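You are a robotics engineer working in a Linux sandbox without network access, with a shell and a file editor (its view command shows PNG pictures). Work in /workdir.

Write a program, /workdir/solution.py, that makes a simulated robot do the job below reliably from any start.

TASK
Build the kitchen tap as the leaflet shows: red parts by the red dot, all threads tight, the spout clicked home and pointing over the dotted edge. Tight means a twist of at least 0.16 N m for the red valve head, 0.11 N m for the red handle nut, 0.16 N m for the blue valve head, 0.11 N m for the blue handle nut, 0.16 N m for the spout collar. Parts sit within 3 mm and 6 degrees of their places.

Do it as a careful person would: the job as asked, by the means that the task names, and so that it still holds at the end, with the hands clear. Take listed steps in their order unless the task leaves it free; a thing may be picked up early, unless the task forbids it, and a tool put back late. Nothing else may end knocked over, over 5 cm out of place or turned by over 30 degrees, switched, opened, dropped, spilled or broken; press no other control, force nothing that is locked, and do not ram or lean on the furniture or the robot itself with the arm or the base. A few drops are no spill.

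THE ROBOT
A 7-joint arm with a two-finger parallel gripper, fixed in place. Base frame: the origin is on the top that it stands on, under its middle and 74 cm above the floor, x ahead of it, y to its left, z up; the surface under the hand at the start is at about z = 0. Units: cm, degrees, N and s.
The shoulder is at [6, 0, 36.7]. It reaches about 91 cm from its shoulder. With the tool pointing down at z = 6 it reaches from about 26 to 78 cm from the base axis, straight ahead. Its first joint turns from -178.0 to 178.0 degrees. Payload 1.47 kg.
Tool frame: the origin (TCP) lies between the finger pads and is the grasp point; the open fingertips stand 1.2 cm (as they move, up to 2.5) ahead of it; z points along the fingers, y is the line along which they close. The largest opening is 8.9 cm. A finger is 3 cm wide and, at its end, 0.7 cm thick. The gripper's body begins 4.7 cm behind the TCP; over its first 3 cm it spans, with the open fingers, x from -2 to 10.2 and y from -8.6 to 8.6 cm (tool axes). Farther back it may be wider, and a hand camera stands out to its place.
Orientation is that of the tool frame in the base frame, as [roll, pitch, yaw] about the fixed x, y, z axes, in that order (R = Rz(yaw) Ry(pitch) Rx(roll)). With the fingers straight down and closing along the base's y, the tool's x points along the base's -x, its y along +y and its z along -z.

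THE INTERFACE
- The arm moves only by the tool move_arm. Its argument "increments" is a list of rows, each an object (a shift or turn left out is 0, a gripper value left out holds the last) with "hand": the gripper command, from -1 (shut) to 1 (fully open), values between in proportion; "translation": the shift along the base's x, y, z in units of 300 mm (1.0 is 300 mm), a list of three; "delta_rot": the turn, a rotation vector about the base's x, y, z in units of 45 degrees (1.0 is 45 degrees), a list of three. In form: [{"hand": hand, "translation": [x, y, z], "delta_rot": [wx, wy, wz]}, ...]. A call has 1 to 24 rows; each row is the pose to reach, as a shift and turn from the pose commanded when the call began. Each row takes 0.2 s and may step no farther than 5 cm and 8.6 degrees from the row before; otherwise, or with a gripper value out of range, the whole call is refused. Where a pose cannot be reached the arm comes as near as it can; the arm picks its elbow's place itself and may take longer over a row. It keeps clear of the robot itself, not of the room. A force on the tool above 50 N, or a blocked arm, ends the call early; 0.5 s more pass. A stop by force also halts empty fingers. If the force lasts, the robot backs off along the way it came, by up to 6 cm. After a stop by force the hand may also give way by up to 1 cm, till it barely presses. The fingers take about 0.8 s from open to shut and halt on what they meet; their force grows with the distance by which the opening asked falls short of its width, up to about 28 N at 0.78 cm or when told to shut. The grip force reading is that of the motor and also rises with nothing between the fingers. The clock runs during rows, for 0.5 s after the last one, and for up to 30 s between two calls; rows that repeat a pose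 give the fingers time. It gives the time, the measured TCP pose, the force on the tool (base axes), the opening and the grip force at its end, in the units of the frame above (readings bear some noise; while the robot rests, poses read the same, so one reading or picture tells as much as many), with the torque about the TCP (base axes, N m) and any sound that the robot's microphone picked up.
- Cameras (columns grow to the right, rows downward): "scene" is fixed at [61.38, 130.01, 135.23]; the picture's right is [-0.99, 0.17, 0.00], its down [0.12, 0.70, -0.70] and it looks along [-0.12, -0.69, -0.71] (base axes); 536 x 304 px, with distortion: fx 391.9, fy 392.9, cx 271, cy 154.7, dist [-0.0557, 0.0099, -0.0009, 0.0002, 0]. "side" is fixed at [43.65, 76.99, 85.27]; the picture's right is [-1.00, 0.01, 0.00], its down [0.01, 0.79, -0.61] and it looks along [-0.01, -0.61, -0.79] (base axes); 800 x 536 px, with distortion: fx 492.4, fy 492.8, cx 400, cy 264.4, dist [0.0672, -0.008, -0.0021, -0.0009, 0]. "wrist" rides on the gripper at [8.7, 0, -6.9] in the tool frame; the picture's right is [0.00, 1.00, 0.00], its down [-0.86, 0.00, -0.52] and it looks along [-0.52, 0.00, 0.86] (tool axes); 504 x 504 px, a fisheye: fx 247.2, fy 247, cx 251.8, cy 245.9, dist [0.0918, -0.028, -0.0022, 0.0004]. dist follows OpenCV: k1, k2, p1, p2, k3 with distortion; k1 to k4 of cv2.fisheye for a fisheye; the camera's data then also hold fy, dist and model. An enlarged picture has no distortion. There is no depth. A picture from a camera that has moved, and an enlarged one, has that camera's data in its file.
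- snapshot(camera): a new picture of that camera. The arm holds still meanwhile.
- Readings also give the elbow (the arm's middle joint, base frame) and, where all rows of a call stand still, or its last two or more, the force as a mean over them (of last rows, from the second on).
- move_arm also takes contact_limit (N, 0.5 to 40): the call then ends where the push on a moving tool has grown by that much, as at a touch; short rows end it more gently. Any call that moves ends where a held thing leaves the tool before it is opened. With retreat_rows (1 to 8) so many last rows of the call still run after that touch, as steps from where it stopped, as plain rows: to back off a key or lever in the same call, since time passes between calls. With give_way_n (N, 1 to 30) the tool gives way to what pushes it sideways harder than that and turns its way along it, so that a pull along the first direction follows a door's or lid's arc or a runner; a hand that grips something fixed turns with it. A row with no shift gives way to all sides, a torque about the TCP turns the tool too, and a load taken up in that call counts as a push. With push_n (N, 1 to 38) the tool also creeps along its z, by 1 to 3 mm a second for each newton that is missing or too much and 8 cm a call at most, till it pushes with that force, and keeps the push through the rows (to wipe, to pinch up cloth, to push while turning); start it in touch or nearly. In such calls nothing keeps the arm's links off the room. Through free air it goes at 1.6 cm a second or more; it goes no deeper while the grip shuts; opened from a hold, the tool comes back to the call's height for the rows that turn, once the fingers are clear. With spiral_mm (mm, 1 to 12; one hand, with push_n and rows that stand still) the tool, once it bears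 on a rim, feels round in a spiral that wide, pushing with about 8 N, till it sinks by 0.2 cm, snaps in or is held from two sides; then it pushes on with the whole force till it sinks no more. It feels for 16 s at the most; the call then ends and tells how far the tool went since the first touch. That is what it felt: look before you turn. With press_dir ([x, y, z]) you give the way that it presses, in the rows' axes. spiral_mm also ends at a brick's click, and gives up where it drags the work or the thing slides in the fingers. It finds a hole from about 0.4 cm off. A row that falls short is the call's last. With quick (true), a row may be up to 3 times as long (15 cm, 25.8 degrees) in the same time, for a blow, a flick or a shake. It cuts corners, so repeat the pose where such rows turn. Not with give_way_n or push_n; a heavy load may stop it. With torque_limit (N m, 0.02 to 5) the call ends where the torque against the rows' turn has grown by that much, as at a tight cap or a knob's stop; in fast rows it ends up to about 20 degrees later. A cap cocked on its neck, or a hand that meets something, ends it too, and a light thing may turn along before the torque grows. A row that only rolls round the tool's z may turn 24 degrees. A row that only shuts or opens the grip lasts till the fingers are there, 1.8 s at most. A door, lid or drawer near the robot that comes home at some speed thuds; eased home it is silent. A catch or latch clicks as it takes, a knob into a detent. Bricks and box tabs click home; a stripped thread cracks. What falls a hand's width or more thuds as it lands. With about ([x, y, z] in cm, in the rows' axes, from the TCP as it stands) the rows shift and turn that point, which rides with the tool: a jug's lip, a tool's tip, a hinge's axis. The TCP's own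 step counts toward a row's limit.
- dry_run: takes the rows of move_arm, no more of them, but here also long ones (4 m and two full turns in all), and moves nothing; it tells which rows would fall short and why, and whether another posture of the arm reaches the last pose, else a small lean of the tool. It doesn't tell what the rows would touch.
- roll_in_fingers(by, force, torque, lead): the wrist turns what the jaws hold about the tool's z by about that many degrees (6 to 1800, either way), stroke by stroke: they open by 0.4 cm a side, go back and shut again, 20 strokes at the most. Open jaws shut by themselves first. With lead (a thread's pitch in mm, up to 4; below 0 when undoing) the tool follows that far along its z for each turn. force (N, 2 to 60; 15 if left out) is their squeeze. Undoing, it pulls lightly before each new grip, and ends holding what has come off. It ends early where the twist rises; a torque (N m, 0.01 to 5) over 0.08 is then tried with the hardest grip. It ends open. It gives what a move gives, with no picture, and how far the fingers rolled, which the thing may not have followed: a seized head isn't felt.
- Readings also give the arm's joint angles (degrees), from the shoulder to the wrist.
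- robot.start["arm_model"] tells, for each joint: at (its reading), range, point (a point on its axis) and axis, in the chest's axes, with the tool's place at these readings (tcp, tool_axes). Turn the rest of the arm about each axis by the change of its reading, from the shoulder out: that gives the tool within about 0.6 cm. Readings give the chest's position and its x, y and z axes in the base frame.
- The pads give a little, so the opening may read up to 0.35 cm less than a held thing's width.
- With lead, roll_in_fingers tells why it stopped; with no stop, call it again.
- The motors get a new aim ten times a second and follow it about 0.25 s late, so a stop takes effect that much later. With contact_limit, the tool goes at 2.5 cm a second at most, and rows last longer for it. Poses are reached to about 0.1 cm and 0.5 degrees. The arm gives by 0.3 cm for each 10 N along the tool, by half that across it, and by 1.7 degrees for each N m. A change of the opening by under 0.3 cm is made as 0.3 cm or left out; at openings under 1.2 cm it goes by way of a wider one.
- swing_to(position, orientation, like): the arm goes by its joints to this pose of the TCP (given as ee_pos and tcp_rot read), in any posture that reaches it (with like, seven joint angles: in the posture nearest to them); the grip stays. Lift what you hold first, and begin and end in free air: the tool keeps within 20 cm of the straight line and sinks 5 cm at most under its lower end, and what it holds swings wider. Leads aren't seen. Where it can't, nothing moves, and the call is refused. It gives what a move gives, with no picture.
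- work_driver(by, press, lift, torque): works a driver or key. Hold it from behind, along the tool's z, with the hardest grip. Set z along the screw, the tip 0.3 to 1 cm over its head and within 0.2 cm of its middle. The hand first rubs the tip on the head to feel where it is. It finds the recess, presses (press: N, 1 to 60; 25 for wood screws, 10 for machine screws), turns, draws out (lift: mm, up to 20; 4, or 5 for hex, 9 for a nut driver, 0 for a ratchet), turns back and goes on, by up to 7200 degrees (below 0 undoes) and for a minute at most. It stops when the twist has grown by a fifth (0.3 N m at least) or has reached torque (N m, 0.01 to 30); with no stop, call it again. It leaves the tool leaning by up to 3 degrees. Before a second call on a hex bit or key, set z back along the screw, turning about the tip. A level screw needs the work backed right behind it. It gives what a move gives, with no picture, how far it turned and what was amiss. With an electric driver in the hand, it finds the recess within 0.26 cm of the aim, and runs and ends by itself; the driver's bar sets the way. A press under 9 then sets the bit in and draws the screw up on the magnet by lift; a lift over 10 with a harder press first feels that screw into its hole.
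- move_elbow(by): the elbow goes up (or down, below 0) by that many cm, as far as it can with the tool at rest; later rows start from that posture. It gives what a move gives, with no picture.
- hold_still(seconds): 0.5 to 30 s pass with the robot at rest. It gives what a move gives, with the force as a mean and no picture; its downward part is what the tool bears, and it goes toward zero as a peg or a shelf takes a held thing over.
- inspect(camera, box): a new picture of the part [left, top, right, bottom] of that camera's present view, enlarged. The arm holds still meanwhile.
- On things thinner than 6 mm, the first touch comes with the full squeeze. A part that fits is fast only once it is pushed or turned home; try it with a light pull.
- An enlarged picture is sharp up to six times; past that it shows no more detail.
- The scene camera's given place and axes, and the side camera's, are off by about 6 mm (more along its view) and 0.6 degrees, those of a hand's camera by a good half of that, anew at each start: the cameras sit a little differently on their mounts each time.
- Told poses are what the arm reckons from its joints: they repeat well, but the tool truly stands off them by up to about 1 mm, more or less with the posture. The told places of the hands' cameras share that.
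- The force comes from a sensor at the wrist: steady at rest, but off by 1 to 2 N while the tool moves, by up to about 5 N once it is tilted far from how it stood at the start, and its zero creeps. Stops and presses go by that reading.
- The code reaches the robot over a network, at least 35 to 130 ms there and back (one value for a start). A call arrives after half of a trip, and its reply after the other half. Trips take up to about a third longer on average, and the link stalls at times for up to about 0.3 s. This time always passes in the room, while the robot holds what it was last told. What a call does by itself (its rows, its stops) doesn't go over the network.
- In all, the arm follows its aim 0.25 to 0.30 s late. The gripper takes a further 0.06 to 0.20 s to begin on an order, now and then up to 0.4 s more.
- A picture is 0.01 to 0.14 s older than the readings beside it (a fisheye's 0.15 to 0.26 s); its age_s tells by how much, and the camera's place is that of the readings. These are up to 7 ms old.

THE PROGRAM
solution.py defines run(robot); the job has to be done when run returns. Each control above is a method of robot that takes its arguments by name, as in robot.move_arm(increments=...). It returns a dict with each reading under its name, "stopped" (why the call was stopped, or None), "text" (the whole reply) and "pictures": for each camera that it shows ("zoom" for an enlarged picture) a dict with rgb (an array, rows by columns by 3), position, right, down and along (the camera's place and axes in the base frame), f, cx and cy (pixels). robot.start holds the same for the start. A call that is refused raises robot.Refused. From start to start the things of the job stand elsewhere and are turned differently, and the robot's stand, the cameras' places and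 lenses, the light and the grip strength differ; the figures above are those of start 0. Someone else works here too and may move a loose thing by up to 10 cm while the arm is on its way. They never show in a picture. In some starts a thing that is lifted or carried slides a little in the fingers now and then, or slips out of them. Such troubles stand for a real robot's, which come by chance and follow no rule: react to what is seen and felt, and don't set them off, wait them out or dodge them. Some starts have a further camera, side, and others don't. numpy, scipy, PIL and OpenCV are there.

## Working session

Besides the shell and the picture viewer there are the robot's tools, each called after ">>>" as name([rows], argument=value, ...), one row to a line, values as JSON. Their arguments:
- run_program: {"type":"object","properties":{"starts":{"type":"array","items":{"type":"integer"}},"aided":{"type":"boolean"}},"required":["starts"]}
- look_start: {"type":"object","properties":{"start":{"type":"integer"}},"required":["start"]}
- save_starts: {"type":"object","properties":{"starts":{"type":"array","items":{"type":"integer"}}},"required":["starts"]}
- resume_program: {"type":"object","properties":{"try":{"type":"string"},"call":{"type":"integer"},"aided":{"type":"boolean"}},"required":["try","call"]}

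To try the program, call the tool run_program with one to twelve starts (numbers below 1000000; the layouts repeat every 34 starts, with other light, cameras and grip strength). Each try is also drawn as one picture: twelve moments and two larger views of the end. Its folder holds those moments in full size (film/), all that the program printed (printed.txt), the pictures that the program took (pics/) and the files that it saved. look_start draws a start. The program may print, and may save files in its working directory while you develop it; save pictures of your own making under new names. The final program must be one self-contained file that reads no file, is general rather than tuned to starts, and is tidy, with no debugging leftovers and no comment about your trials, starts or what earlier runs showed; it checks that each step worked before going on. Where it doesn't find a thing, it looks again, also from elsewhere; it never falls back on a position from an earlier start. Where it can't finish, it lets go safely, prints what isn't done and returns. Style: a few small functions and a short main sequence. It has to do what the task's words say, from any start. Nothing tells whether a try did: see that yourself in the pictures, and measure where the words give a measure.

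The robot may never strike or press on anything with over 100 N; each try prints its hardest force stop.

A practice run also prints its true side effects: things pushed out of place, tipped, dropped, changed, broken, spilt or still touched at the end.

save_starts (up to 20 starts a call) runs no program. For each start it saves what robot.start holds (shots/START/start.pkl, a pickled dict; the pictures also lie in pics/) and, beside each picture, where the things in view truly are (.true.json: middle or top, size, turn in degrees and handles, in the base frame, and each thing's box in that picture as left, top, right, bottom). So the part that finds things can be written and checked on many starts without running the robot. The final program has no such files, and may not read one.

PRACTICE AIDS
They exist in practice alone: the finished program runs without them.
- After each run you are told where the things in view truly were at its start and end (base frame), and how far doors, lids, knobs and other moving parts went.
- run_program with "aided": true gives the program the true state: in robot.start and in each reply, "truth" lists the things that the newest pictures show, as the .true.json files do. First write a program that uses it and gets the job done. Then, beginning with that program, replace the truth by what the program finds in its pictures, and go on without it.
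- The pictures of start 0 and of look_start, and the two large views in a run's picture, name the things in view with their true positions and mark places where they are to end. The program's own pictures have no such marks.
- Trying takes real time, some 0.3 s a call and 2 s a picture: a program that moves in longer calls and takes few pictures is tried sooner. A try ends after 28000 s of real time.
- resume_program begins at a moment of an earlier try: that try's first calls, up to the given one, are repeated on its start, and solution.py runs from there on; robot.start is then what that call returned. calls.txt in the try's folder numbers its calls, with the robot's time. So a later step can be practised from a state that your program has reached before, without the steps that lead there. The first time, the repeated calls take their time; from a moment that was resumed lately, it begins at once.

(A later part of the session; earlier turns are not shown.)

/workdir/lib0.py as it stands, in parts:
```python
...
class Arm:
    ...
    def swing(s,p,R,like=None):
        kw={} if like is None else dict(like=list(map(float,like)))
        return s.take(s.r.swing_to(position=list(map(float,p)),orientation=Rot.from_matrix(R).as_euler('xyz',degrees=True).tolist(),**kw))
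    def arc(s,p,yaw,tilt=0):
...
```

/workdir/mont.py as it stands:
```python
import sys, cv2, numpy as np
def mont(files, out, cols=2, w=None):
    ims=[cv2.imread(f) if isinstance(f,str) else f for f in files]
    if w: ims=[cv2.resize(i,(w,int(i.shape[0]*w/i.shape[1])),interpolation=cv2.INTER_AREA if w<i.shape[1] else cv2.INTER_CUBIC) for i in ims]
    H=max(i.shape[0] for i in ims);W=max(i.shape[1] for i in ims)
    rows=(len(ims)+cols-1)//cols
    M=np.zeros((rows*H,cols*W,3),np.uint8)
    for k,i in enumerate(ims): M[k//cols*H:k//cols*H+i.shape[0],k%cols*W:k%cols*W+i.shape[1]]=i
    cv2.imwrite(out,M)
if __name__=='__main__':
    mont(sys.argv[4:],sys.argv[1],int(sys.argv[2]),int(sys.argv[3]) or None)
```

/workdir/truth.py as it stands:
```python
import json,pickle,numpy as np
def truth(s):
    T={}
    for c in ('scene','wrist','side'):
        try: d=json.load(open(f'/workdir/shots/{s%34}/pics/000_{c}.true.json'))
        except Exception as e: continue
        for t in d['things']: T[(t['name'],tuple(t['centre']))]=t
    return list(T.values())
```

View /tmp/m.png

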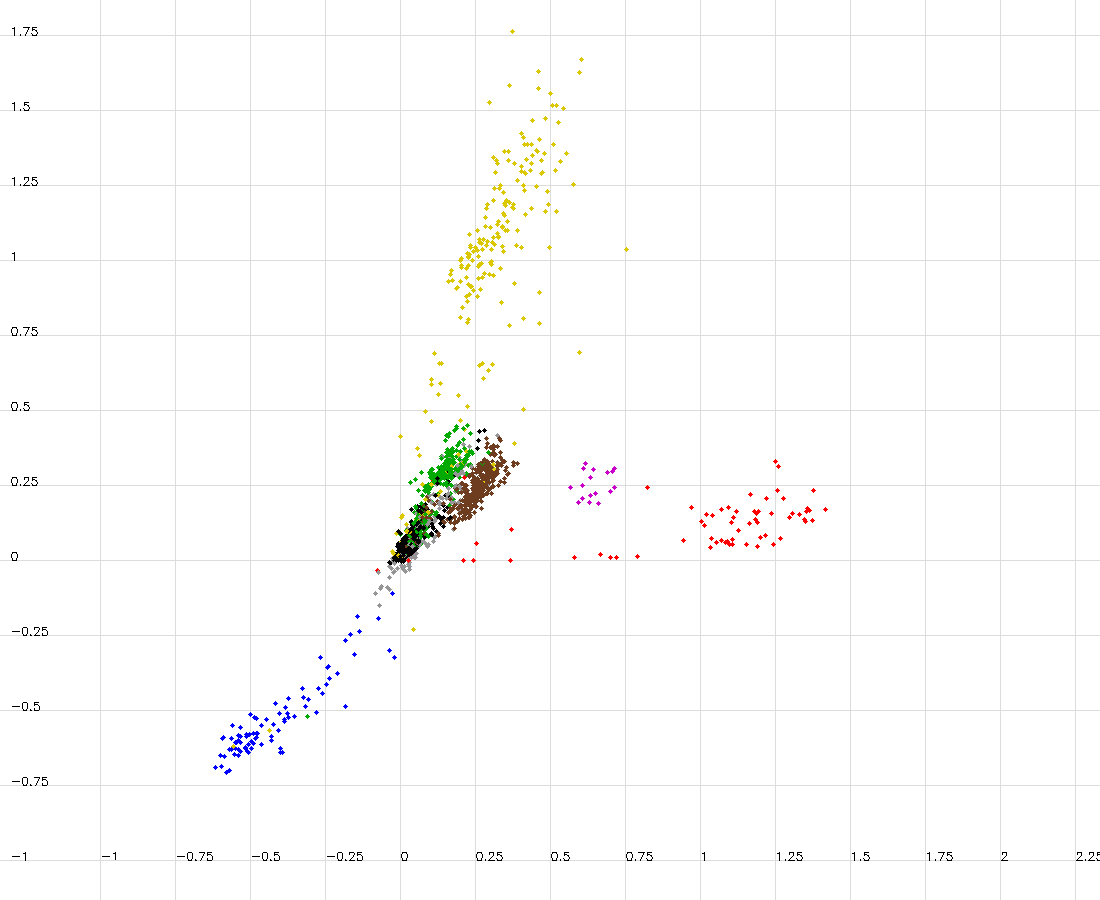

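```bash
mkdir -p /workdir/src && cd /workdir
cat > src/p1_geometry.py <<'E'
"""Builds the kitchen tap of the leaflet.

Lengths are in cm and angles in degrees. A pose is a 4 x 4 matrix in the base frame; a part's own
frame lies in its middle, with z along its axis, upward as it sits on the tap.
"""
import functools
import itertools

import cv2
import numpy as np
from scipy.spatial.transform import Rotation

X, Y, Z = np.eye(3)


# ---------------------------------------------------------------- geometry

def norm(v):
    return np.linalg.norm(v, axis=-1)


def unit(v):
    return v / (norm(v)[..., None] + 1e-12)


def wrap(angle, period=360):
    return (angle + period / 2) % period - period / 2


def heading(v):
    return np.degrees(np.arctan2(v[..., 1], v[..., 0]))


def angle_between(a, b):
    return np.degrees(np.arccos(np.clip((unit(a) * unit(b)).sum(-1), -1, 1)))


def shift(v):
    pose = np.tile(np.eye(4), np.shape(v)[:-1] + (1, 1))
    pose[..., :3, 3] = v
    return pose


def turn(axis, angle=1.0):
    vector = np.asarray(angle, float)[..., None] * axis
    pose = np.tile(np.eye(4), vector.shape[:-1] + (1, 1))
    matrices = Rotation.from_rotvec(vector.reshape(-1, 3), degrees=True).as_matrix()
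    pose[..., :3, :3] = matrices.reshape(vector.shape[:-1] + (3, 3))
    return pose


def turn_between(start, end):
    """The rotation vector, in base axes, that leads from one pose to the other."""
    change = end[..., :3, :3] @ np.swapaxes(start[..., :3, :3], -1, -2)
    return Rotation.from_matrix(change).as_rotvec(degrees=True)


def place_of(pose):
    return pose[..., :3, 3]


def axis_of(pose):
    return pose[..., :3, 2]


def tilt_of(pose):
    return angle_between(axis_of(pose), Z)


def carry(pose, points):
    """Points given in the pose's frame, in the outer frame."""
    return points @ np.swapaxes(pose[..., :3, :3], -1, -2) + pose[..., None, :3, 3]


def local(pose, points):
    return (points - pose[:3, 3]) @ pose[:3, :3]


def turned(pose, vector):
    """The pose, turned in place by a rotation vector in base axes."""
    return shift(place_of(pose)) @ turn(vector) @ shift(-place_of(pose)) @ pose


def aligned(pose, axis):
    """The pose, turned the shortest way till its z lies along the axis."""
    hinge = unit(np.cross(axis_of(pose), axis) + 1e-9 * X)
    return turned(pose, hinge * angle_between(axis_of(pose), axis))


def grid(*ranges):
    return np.stack(np.meshgrid(*ranges, indexing="ij"), -1).reshape(-1, len(ranges))


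def disc(radius, step):
    line = np.arange(-round(radius / step), round(radius / step) + 1) * step
    points = grid(line, line, [0.0])
    return points[norm(points) <= radius + step / 2]
E
cat > src/p2_shapes.py <<'E'


# ---------------------------------------------------------------- what the things look like

BRASS, RED, BLUE, PLAIN = range(4)
CELL = 0.02


class Shape:
    """Sharp edges, round walls whose outline depends on the view, and coloured spots."""

    def __init__(self, spacing=0.1, round_about_z=False):
        self.spacing, self.round_about_z = spacing, round_about_z
        self.edges, self.walls, self.spots = np.zeros((0, 7)), np.zeros((0, 10)), np.zeros((0, 7))
        self.solid, self.centres = None, np.zeros((1, 3))

    def add_line(self, corners, weight=1.0):
        for a, b in zip(np.array(corners[:-1], float), np.array(corners[1:], float)):
            count = int(norm(b - a) / self.spacing) + 1
            points = a + np.outer((np.arange(count) + 0.5) / count, b - a)
            rest = np.tile([*unit(b - a), weight * norm(b - a) / count], (count, 1))
            self.edges = np.vstack([self.edges, np.hstack([points, rest])])

    def add_rim(self, pose, radius, weight=1.0):
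        count = max(12, int(2 * np.pi * radius / self.spacing))
        ring = turn(Z, np.arange(count) * 360 / count)
        weights = np.full((count, 1), weight * 2 * np.pi * radius / count)
        rows = [carry(pose, ring[:, :3, 0] * radius), ring[:, :3, 1] @ pose[:3, :3].T, weights]
        self.edges = np.vstack([self.edges, np.hstack(rows)])

    def add_wall(self, pose, profile, weight=1.0):
        """Profile rows are radius, height and, if the stretch from there on is fainter, its weight."""
        for a, b in zip(profile[:-1], profile[1:]):
            step = np.subtract(b[:2], a[:2])
            count = int(norm(step) / self.spacing) + 1
            share = weight * (a[2] if len(a) > 2 else 1) * norm(step) / count
            for k in range(count if step[1] > 0 else 0):
                radius, height = a[:2] + step * (k + 0.5) / count
                centre = place_of(pose) + axis_of(pose) * height
                row = [*centre, *axis_of(pose), radius, *unit(step)[::-1] * [1, -1], share]
                self.walls = np.vstack([self.walls, row])

    def add_spots(self, pose, radius, slope, colour):
        """A ring of spots whose surface faces outward (slope 0), up (90) or down (-90)."""
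        ring = turn(Z, np.arange(0, 360, 30))[:, :3, 0]
        normals = ring * np.cos(np.radians(slope)) + Z * np.sin(np.radians(slope))
        rows = [carry(pose, ring * radius), normals @ pose[:3, :3].T, np.full((12, 1), colour)]
        self.spots = np.vstack([self.spots, np.hstack(rows)])

    def set_solid(self, profile):
        """The turned body, one about each of the centres, that hides what lies behind it."""
        solid = np.zeros((1000, 200), np.uint8)
        cv2.fillPoly(solid, [np.int32([[p[0] / CELL, p[1] / CELL + 500] for p in profile])], 1)
        self.solid = cv2.erode(solid, np.ones((5, 5))) > 0

    def hidden(self, points, rays):
        if self.solid is None:
            return np.zeros(len(points), bool)
        nearest = self.centres[norm(points[:, None] - self.centres).argmin(1)]
        along = (points - nearest)[:, None] + rays[:, None] * np.geomspace(0.08, 7, 40)[:, None]
        rows = np.clip(along[..., 2] / CELL + 500, 0, 999).astype(int)
        columns = np.clip(norm(along[..., :2]) / CELL, 0, 199).astype(int)
        return self.solid[rows, columns].any(1)

    def outline(self, eye):
        """The edges seen from the eye: their points, the directions across them, their weights."""
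        centre, axis, (radius, outward, upward, share) = *np.split(self.walls[:, :6], 2, 1), self.walls[:, 6:].T
        height = ((eye - centre) * axis).sum(1)
        facing = eye - centre - axis * height[:, None]
        cosine = (radius - upward * height / outward) / (norm(facing) + 1e-9)
        rows = [self.edges]
        for side in (-1, 1):
            sine = side * np.sqrt(np.clip(1 - cosine ** 2, 0, 1))
            out = unit(facing) * cosine[:, None] + np.cross(axis, unit(facing)) * sine[:, None]
            points, normals = centre + out * radius[:, None], out * outward[:, None] + axis * upward[:, None]
            tangents = np.cross(normals, unit(eye - points))
            rising = abs((tangents * (axis * outward[:, None] - out * upward[:, None])).sum(1))
            weights = share * np.where(self.round_about_z, rising, np.maximum(rising, 0.7))
            rows.append(np.column_stack([points, tangents, weights])[abs(cosine) < 1])
        points, tangents, weights = np.split(np.vstack(rows), [3, 6], 1)
        rays = unit(eye - points)
        across = np.cross(tangents, rays)
        seen = ~self.hidden(points, rays)
        return points[seen], unit(across)[seen], (weights[:, 0] * norm(across))[seen]

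    def visible_spots(self, eye):
        rays = unit(eye - self.spots[:, :3])
        seen = ((rays * self.spots[:, 3:6]).sum(1) > 0.3) & ~self.hidden(self.spots[:, :3], rays)
        return self.spots[seen, :3], self.spots[seen, 6].astype(int)


def turned_shape(profile, rims, spots, wall=1.0):
    """A part made on a lathe. Heights count from its foot; rims are (radius, height, weight)."""
    shape = Shape(round_about_z=True)
    shape.height = max(p[1] for p in profile)
    shape.profile = [(p[0], p[1] - shape.height / 2, *p[2:]) for p in profile]
    shape.add_wall(np.eye(4), shape.profile, wall)
    shape.set_solid(shape.profile)
    for radius, height, weight in rims:
        shape.add_rim(shift(Z * (height - shape.height / 2)), radius, weight)
    for radius, height, slope, colour in spots:
        shape.add_spots(shift(Z * (height - shape.height / 2)), radius, slope, colour)
    return shape


def head_shape(colour):
    return turned_shape(
        [(0, 1), (1.24, 1), (1.24, 0), (1.6, 0), (1.6, 1), (1.52, 1, 0.3), (1.52, 2.65), (1.1, 2.65), (1.1, 3.4),
         (0.9, 3.6), (0.6, 3.6), (0.6, 4.1), (0.45, 4.1), (0.45, 5.67), (0.28, 5.7), (0.28, 6.55), (0, 6.6)],
        [(1.24, 0, 1), (1.59, 0.03, 1), (1.59, 1, 0.6), (1.52, 2.65, 0.2), (1.1, 2.65, 0.7), (1.1, 3.4, 0.3),
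         (0.6, 3.6, 0.7), (0.6, 4.1, 0.7), (0.44, 5.65, 0.7), (0.24, 6.57, 1)],
        [(1.6, 0.5, 0, BRASS), (1.5, 1.8, 0, BRASS), (1.3, 2.65, 90, BRASS), (0.45, 4.9, 0, BRASS),
         (1.42, 0, -90, BRASS), (1.1, 3.0, 0, colour), (1.1, 3.2, 0, colour), (0.9, 3.6, 60, colour)])


def nut_shape(colour):
    return turned_shape(
        [(0, 1), (0.3, 1), (0.3, 0), (1.12, 0, 0.5), (1.12, 1), (1.04, 1.05), (1.04, 1.3), (0.8, 1.46),
         (0.4, 1.57), (0, 1.6)],
        [(0.32, 0, 1), (1.12, 0, 0.7), (1.06, 1.05, 0.7), (1.04, 1.3, 1)],
        [(0.8, 1.46, 60, colour), (0.5, 1.55, 75, colour), (1.04, 1.2, 0, colour), (0.7, 0, -90, PLAIN)])


def handle_shape():
    shape = turned_shape([(0.5, 0), (1.05, 0, 0.3), (1.05, 1.5), (1, 1.6), (0.5, 1.6)],
                         [(0.5, 1.6, 2), (1.02, 1.57, 1), (0.5, 0, 2), (1.02, 0.03, 0.5)], [(0.8, 1.6, 90, PLAIN)])
    shape.round_about_z = False
    ball = [(0.55 * np.sin(a), 2.35 - 0.55 * np.cos(a)) for a in np.linspace(0.7, 3.1, 14)]
    for spin in range(0, 360, 90):
        shape.add_wall(turn(Z, spin) @ shift(Z * 0.1) @ turn(Y, 90), [(0.35, 1.1)] + ball, 0.6)
    shape.reach = 2.9
    return shape


SOCKET_PITCH, DECK, SHOULDER, MOUTH = 9.0, 4.5, 7.1, 8.2


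def tap_shape():
    """The body, with x from the blue to the red socket and y towards the dots; z counts from the table."""
    shape = Shape()
    shape.centres = np.outer([-1, 0, 1], X * SOCKET_PITCH)
    profile = [(0, DECK), (1.5, DECK), (1.5, 7), (1.4, SHOULDER), (1.18, SHOULDER), (1.18, 8.1), (1.1, MOUTH),
               (0.935, MOUTH), (0.935, 5), (0, 5)]
    shape.set_solid(profile)
    for centre in shape.centres:
        shape.add_wall(shift(centre), profile[1:3])
        shape.add_spots(shift(centre + Z * 6), 1.5, 0, BRASS)
        for radius, height, weight in [(0.935, MOUTH, 2), (1.5, 7, 0.5), (1.5, DECK, 0.7), (1.15, 8.13, 0.3)]:
            shape.add_rim(shift(centre + Z * height), radius, weight)
    for side, colour in ((-1, BLUE), (1, RED)):
        dot = shift([side * 7.8, 4.8, DECK])
        shape.add_rim(dot, 0.8)
        shape.add_spots(dot, 0.4, 90, colour)
    return shape


SHAPES = {
    "rosette": turned_shape(
        [(1.56, 0), (2.8, 0), (2.8, 0.83), (2.5, 1), (2, 1.1), (1.56, 1.11)],
        [(1.56, 1.11, 1.5), (2.8, 0.83, 1), (1.56, 0, 1), (2.8, 0, 0.3)], [(2.1, 1.1, 90, PLAIN)], 0.4),
    "plunger": turned_shape(
        [(0, 0), (0.86, 0), (0.86, 0.86), (0.3, 0.86), (0.3, 3.68), (0.2, 3.8), (0, 3.8)],
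        [(0.86, 0.04, 0.6), (0.86, 0.48, 0.5), (0.86, 0.86, 1), (0.3, 3.68, 1), (0.2, 3.8, 0.5)],
        [(0.6, 0.86, 90, BRASS), (0.3, 2, 0, BRASS), (0.3, 3, 0, BRASS)]),
    "gasket": turned_shape(
        [(1.23, 0), (1.5, 0), (1.5, 0.3), (1.23, 0.3)],
        [(1.23, 0.27, 1), (1.23, 0.03, 1), (1.5, 0.03, 1), (1.5, 0.27, 1)], [(1.37, 0.3, 90, RED)]),
    "red head": head_shape(RED),
    "blue head": head_shape(BLUE),
    "collar": turned_shape(
        [(1.2, 0), (1.7, 0), (1.7, 1.2), (1.3, 2), (0.9, 2), (0.9, 1), (1.2, 1)],
        [(0.9, 2, 1), (1.3, 2, 1), (1.7, 1.2, 0.7), (1.7, 0, 0.4), (1.2, 0, 1)], [(1.1, 2, 90, PLAIN)], 0.4),
    "shroud": turned_shape(
        [(1.95, 0), (2.15, 0), (2.15, 3), (2, 4), (1.7, 4.94), (1.34, 5.5), (0.7, 5.5), (0.7, 5.1), (1.4, 5),
         (1.95, 3)],
        [(1.34, 5.5, 1.5), (0.7, 5.5, 1.5), (2.15, 0, 0.4), (1.95, 0, 1)],
        [(1, 5.5, 90, PLAIN), (2.15, 2, 0, PLAIN)], 0.5),
    "handle": handle_shape(),
    "red nut": nut_shape(RED),
    "blue nut": nut_shape(BLUE),
    "tap": tap_shape(),
}
E
cat > src/p3_vision.py <<'E'


# ---------------------------------------------------------------- seeing

BINS = 8
FAINT = 0.04


class View:
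    """An enlarged wrist picture, with what the matching needs of it."""

    def __init__(self, picture, distance, mount):
        self.told = shift(picture["position"])
        self.told[:3, :3] = np.array([picture["right"], picture["down"], picture["along"]]).T
        self.pose, self.rgb = self.told @ mount, picture["rgb"]
        self.f, self.centre = picture["f"], np.array([picture["cx"], picture["cy"]])
        self.pixel = distance / self.f

    @property
    def eye(self):
        return place_of(self.pose)

    def project(self, points):
        seen = local(self.pose, points)
        return seen[..., :2] / np.maximum(seen[..., 2:], 1e-3) * self.f + self.centre

    def shows(self, points, margin=2):
        pixels = self.project(points)
        return ((pixels > margin) & (pixels < np.array(self.rgb.shape[1::-1]) - 1 - margin)).all(-1)

    def logs(self, zoom=1.0):
        small = cv2.resize(self.rgb, None, fx=zoom, fy=zoom, interpolation=cv2.INTER_AREA)
        return np.log(cv2.GaussianBlur(small.astype(np.float32), (0, 0), 0.7 if self.pixel / zoom > 0.04 else 1.2) + 8)

    def sample(self, image, points, zoom=1.0):
        pixels = np.float32((self.project(points) + 0.5) * zoom - 0.5)
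        return cv2.remap(image, pixels, None, cv2.INTER_LINEAR, borderMode=cv2.BORDER_REPLICATE)

    @functools.cached_property
    def coarse(self):
        """The zoom of a coarse copy, and its maps: edges by direction, then the colours."""
        zoom = min(1.0, self.pixel / 0.07)
        logs = self.logs(zoom)
        down, right = np.gradient(logs, axis=(0, 1))
        slopes = [norm(right * np.cos(a) + down * np.sin(a)) for a in np.arange(BINS) * np.float32(np.pi / BINS)]
        maps = [saturate(slopes[k] - slopes[k - BINS // 2]) for k in range(BINS)]
        maps = [cv2.GaussianBlur(cv2.dilate(m, np.ones((2, 2)), anchor=(0, 0)) / 2 + cv2.dilate(m, np.ones((2, 2))) / 2,
                                 (0, 0), 0.7) for m in maps] + colours(logs)
        return zoom, np.pad(np.uint8(np.array(maps) * 255), ((0, 0), (1, 1), (1, 1)))


def saturate(slope):
    slope = np.maximum(slope, 0)
    return slope / (slope + FAINT)


def colours(logs):
    """How much each pixel is brass, red, blue or none of them."""
    warm, yellow = logs[..., 0] - logs[..., 1], logs[..., 1] - logs[..., 2]
    shares = [(yellow - 0.5 * warm - 0.33) / 0.2, (warm - 0.8 * yellow - 0.17) / 0.15, (-warm - yellow - 0.25) / 0.3]
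    shares = [np.clip(share, 0, 1) for share in shares]
    return shares + [1 - np.maximum.reduce(shares)]


def edges_in(view, logs, shape, pose, span):
    """For the shape's outline at this pose: how far off the picture's edges lie, and how clear they are."""
    points, across, weights = shape.outline(local(pose, view.eye))
    points, across = carry(pose, points), across @ pose[:3, :3].T
    shown = view.shows(points, 4)
    points, across, weights = points[shown], across[shown], weights[shown]
    if len(points) == 0:
        return points, across, weights, weights, weights
    count = int(span / view.pixel) + 2
    steps = np.arange(-count, count + 1) * view.pixel
    lines = points[:, None] + across[:, None] * steps[:, None]
    along = np.cross(across, unit(view.eye - points))[:, None] * view.pixel
    before, after = view.sample(logs, lines - along), view.sample(logs, lines + along)
    slope = norm(np.gradient(before + after, axis=1)) / 2
    clear = saturate(slope - norm(after - before) / 2)
    peak = (slope >= np.roll(slope, 1, 1)) & (slope >= np.roll(slope, -1, 1))
    best = (peak * clear * np.exp(-(steps / (span + view.pixel)) ** 2))[:, 1:-1].argmax(1) + 1
    rows = np.arange(len(best))
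    low, top, high = slope[rows, best - 1], slope[rows, best], slope[rows, best + 1]
    offsets = steps[best] + view.pixel * np.clip((high - low) / (2 * (2 * top - low - high) + 1e-9), -1, 1)
    return points, across, weights, offsets, clear[rows, best] * peak[rows, best]


def fit(shape, pose, views, spans=(0.2, 0.12, 0.08, 0.05), slack=(2, 2, 2, 30, 30, 30), calibrate=False):
    """Moves the pose, by about its slack at most, till the outline lies on the pictures' edges.

    Gives the pose and how well it fits, from 0 to 1. To calibrate, the camera's mount is moved as well.
    """
    logs = [view.logs() for view in views]
    slack = np.array([*slack, *np.array([0.3, 0.3, 0.3, 0.4, 0.4, 0.4]) * (1 if calibrate else 1e-6)])
    stiffness, moved = np.diag((0.02 / slack) ** 2), np.zeros(12)
    for span in spans:
        rows = []
        for view, image in zip(views, logs):
            points, across, weights, offsets, clear = edges_in(view, image, shape, pose, span)
            swing, sway = (np.radians(np.cross(points - c, across)) for c in (place_of(pose), view.eye))
            axes, noise = view.pose[:3, :3], np.hypot(span / 3, view.pixel / 2)
            rows.append(np.column_stack([across, swing, -across @ axes, -sway @ axes, offsets,
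                                         weights * clear * (0.02 / noise) ** 2 * 10, np.full(len(clear), noise)]))
        rows = np.vstack(rows)
        effect, (offsets, weights, noise), step = rows[:, :12], rows[:, 12:].T, np.zeros(12)
        for _ in range(5):
            trust = effect.T * weights / (1 + ((offsets - effect @ step) / noise) ** 2)
            step = np.linalg.solve(trust @ effect + stiffness, trust @ offsets - stiffness @ moved)
        pose, moved = shift(step[:3]) @ turned(pose, step[3:6]), moved + step
        for view in views if calibrate else ():
            view.pose = view.pose @ shift(step[6:9]) @ turn(step[9:])
    return pose, mean_of_best([agreement(view, image, shape, pose) for view, image in zip(views, logs)])


def agreement(view, logs, shape, pose):
    """How well one picture bears out the shape at this pose, by its edges and its colours."""
    _, _, weights, offsets, clear = edges_in(view, logs, shape, pose, 0.03)
    if weights.sum() < 1:
        return np.nan
    edges = (weights * clear * np.exp(-(offsets / np.hypot(0.05, view.pixel)) ** 2)).sum() / weights.sum()
    spots, colour = shape.visible_spots(local(pose, view.eye))
    shown = view.shows(carry(pose, spots))
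    if not shown.any():
        return edges
    shares = np.array(colours(view.sample(logs, carry(pose, spots[shown])[None])[0]))
    return edges * (0.3 + 0.7 * min(shares[c, colour[shown] == c].mean() for c in set(colour[shown])))


def mean_of_best(scores):
    """The mean over the views, without the worst if there are over two: something may be in the way."""
    scores = np.sort([score for score in scores if not np.isnan(score)])
    return float(scores[int(len(scores) > 2):].mean()) if len(scores) else 0.0


@functools.lru_cache(maxsize=4000)
def template(shape, polar, azimuth):
    """Forty points of the outline and twelve coloured spots, as seen from this direction."""
    eye = axis_of(turn(Z, azimuth) @ turn(Y, polar)) * 40
    points, across, weights = shape.outline(eye)
    chosen = np.searchsorted(np.cumsum(weights), (np.arange(40) + 0.5) / 40 * weights.sum())
    spots, colour = shape.visible_spots(eye)
    if len(spots) == 0:
        spots, colour = np.zeros((1, 3)), np.array([PLAIN])
    picked = np.linspace(0, len(spots) - 1, 12).round().astype(int)
    return np.vstack([points[chosen], spots[picked]]), across[chosen], colour[picked]


def coarse_scores(view, shape, poses, offsets):
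    """How well each pose, shifted by each offset, lies on the picture's edges and colours."""
    toward = unit(np.einsum("nij,ni->nj", poses[:, :3, :3], view.eye - place_of(poses)))
    azimuth = heading(toward)
    if shape.round_about_z:
        poses, azimuth = poses @ turn(Z, azimuth), azimuth * 0
    keys = zip(np.round(angle_between(toward, Z) / 4) * 4, np.round(azimuth / 15) * 15)
    points, across, colour = (np.array(column) for column in zip(*(template(shape, *key) for key in keys)))
    points = carry(poses, points)
    pixels = view.project(points)
    across = view.project(points[:, :40] + 0.01 * across @ np.swapaxes(poses[:, :3, :3], 1, 2)) - pixels[:, :40]
    layer = np.hstack([np.round(heading(across) / 180 * BINS).astype(int) % BINS, BINS + colour])
    zoom, maps = view.coarse
    middle = points.mean((0, 1))
    slides = np.int16(np.round((view.project(middle + offsets) - view.project(middle)) * zoom))
    pixels = np.int16(np.clip(np.round((pixels + 0.5) * zoom + 0.5), -9999, 9999))
    columns = np.clip(pixels[..., 0, None] + slides[:, 0], 0, maps.shape[2] - 1)
    rows = np.clip(pixels[..., 1, None] + slides[:, 1], 0, maps.shape[1] - 1)
    values = maps.ravel()[(layer[..., None] * maps.shape[1] + rows).astype(np.int32) * maps.shape[2] + columns]
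    edges, tint = values[:, :40].mean(1, dtype=np.float32), values[:, 40:].mean(1, dtype=np.float32)
    return edges / 255 * (0.3 + 0.7 * tint / 255)


def search(shape, poses, offsets, views, count=3):
    """The few best of the poses, each at its best offset, with their coarse scores."""
    scores = np.sort([coarse_scores(view, shape, poses, offsets) for view in views], 0)
    scores = scores[int(len(views) > 2):].mean(0)
    best = np.argsort(-scores.max(1))[:count]
    return [(shift(offsets[scores[k].argmax()]) @ poses[k], scores[k].max()) for k in best]
E
cat > build.sh <<'E'
#!/bin/sh
cd /workdir && cat src/p*.py > tap.py
E
chmod +x build.sh; ./build.sh
cat > dv.py <<'E'
"dev helpers"
import sys,glob,re,pickle,time; sys.path.insert(0,'/workdir')
from tap import *
from mont import mont
from truth import truth
np.set_printoptions(precision=2,suppress=True,linewidth=190)
KIND={'chrome rosette':'rosette','fibre gasket':'gasket','valve plunger':'plunger','chrome shroud':'shroud','cross handle':'handle','red valve head':'red head','blue valve head':'blue head','red handle nut':'red nut','blue handle nut':'blue nut','spout collar':'collar'}
def dataset(s): return pickle.load(open(glob.glob(f'/workdir/runs/00[68]_start{s}/views.pkl')[0],'rb'))
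STARTS=[0,1,2,4,5,7,10,11,13,14,16,18,23,25,27,31]
def mk(v,mount=np.eye(4),z=1.0):
    A=np.array([v['right'],v['down'],v['along']]).T; d=A@[(252-v['cx'])/v['f'],(252-v['cy'])/v['f'],1]
    return View(v,(z-v['position'][2])/d[2],mount)
def overlay(view,items,crop=None,size=400,gamma=.7):
    im=(255*(view.rgb[...,::-1]/255.)**gamma).astype(np.uint8); o=np.zeros(2); k=size/im.shape[1]
    if crop is not None:
        c=view.project(np.array(crop[0],float)); h=crop[1]/local(view.pose,np.array(crop[0],float))[2]*view.f; k=size/(2*h); o=c-h
    im=cv2.warpAffine(im,np.array([[k,0,-o[0]*k],[0,k,-o[1]*k]]),(size,size),flags=cv2.INTER_CUBIC)
    for sh,pose in items:
        sh=SHAPES[sh] if isinstance(sh,str) else sh
        p,_,w=sh.outline(local(pose,view.eye))
        for u in (view.project(carry(pose,p[::2]))-o)*k:
            if abs(u).max()<3000: cv2.circle(im,(int(u[0]*16),int(u[1]*16)),10,(0,255,0),-1,cv2.LINE_AA,4)
    return im
def tpose(t): return shift(t['centre'])@turn(Z,t['yaw'])@turn(Y,t['tilt'])
E
cat > /tmp/a.py <<'E'
import sys; sys.path.insert(0,'/workdir')
from dv import *
x=np.load('cal0.npy'); M=shift(x[:3])@turn(np.degrees(x[3:6]))
V=pickle.load(open('runs/005_start0/views.pkl','rb'))
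T=truth(0); ims=[]
for name,kind,c in (('redhead','red head',(35,4.5)),('rednut','red nut',(28.6,-2.1)),('rosette','rosette',(26.9,21.2)),('gasket','gasket',(47.2,23.1)),('plunger','plunger',(51.9,20.2)),('bluehead','blue head',(43.6,12.4)),('shroud','shroud',(34,-25.3)),('handle','handle',(16.8,-18.5))):
    t=[t for t in T if tuple(t['centre'][:2])==c][0]; vs=[mk(v,M,t['centre'][2]) for v in V if v['name']==name]
    t0=time.time(); p,s=fit(SHAPES[kind],tpose(t),vs); print(kind,place_of(p),t['centre'],tilt_of(p).round(1),heading(axis_of(p)).round(),heading(p[:3,0]).round(1),round(s,2),round(time.time()-t0,2))
    ims.append(overlay(vs[0],[(kind,p)],(place_of(p),{'red nut':1.6,'gasket':1.9,'plunger':2}.get(kind,3.6))))
vs=[mk(v,M,6) for v in dataset(0)['views'] if v['name'] in('sock','body')]
p,s=fit(SHAPES['tap'],shift([36.92,-8.55,0])@turn(Z,45),vs); print(place_of(p),tilt_of(p),s)
ims+=[overlay(vs[0],[('tap',p)],([36.9,-8.5,5],13),800),overlay(vs[6],[('tap',p)],None,400)]
mont(ims[:8],'/tmp/m1.png',4); mont(ims[8:],'/tmp/m2.png',2); cv2.imwrite('/tmp/m.png',np.vstack([cv2.imread('/tmp/m1.png'),cv2.imread('/tmp/m2.png')[200:600]]))
E
python3 /tmp/a.py
```

```text
red head [35.01  4.55  1.21] [35.0, 4.5, 1.3] 98.4 -83.0 98.0 0.52 0.18
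red nut [28.56 -2.06  0.8 ] [28.6, -2.1, 0.8] 0.6 45.0 -2.0 0.63 0.11
rosette [26.84 21.28  0.55] [26.9, 21.2, 0.6] 0.0 172.0 96.0 0.76 0.17
gasket [47.12 23.25  2.15] [47.2, 23.1, 2.2] 1.3 -78.0 -135.0 0.69 0.14
plunger [51.86 20.37  3.1 ] [51.9, 20.2, 3.1] 0.1 -148.0 -166.0 0.73 0.13
blue head [43.55 12.49  2.3 ] [43.6, 12.4, 2.3] 105.1 52.0 -128.0 0.46 0.18
shroud [ 33.98 -25.23   2.74] [34.0, -25.3, 2.8] 0.1 -12.0 -157.0 0.62 0.15
handle [ 16.84 -18.48   1.95] [16.8, -18.5, 2.0] 1.6 -31.0 -134.3 0.58 0.15
[36.91 -8.57 -0.03] 0.14851292046930462 0.2733872515057393
```

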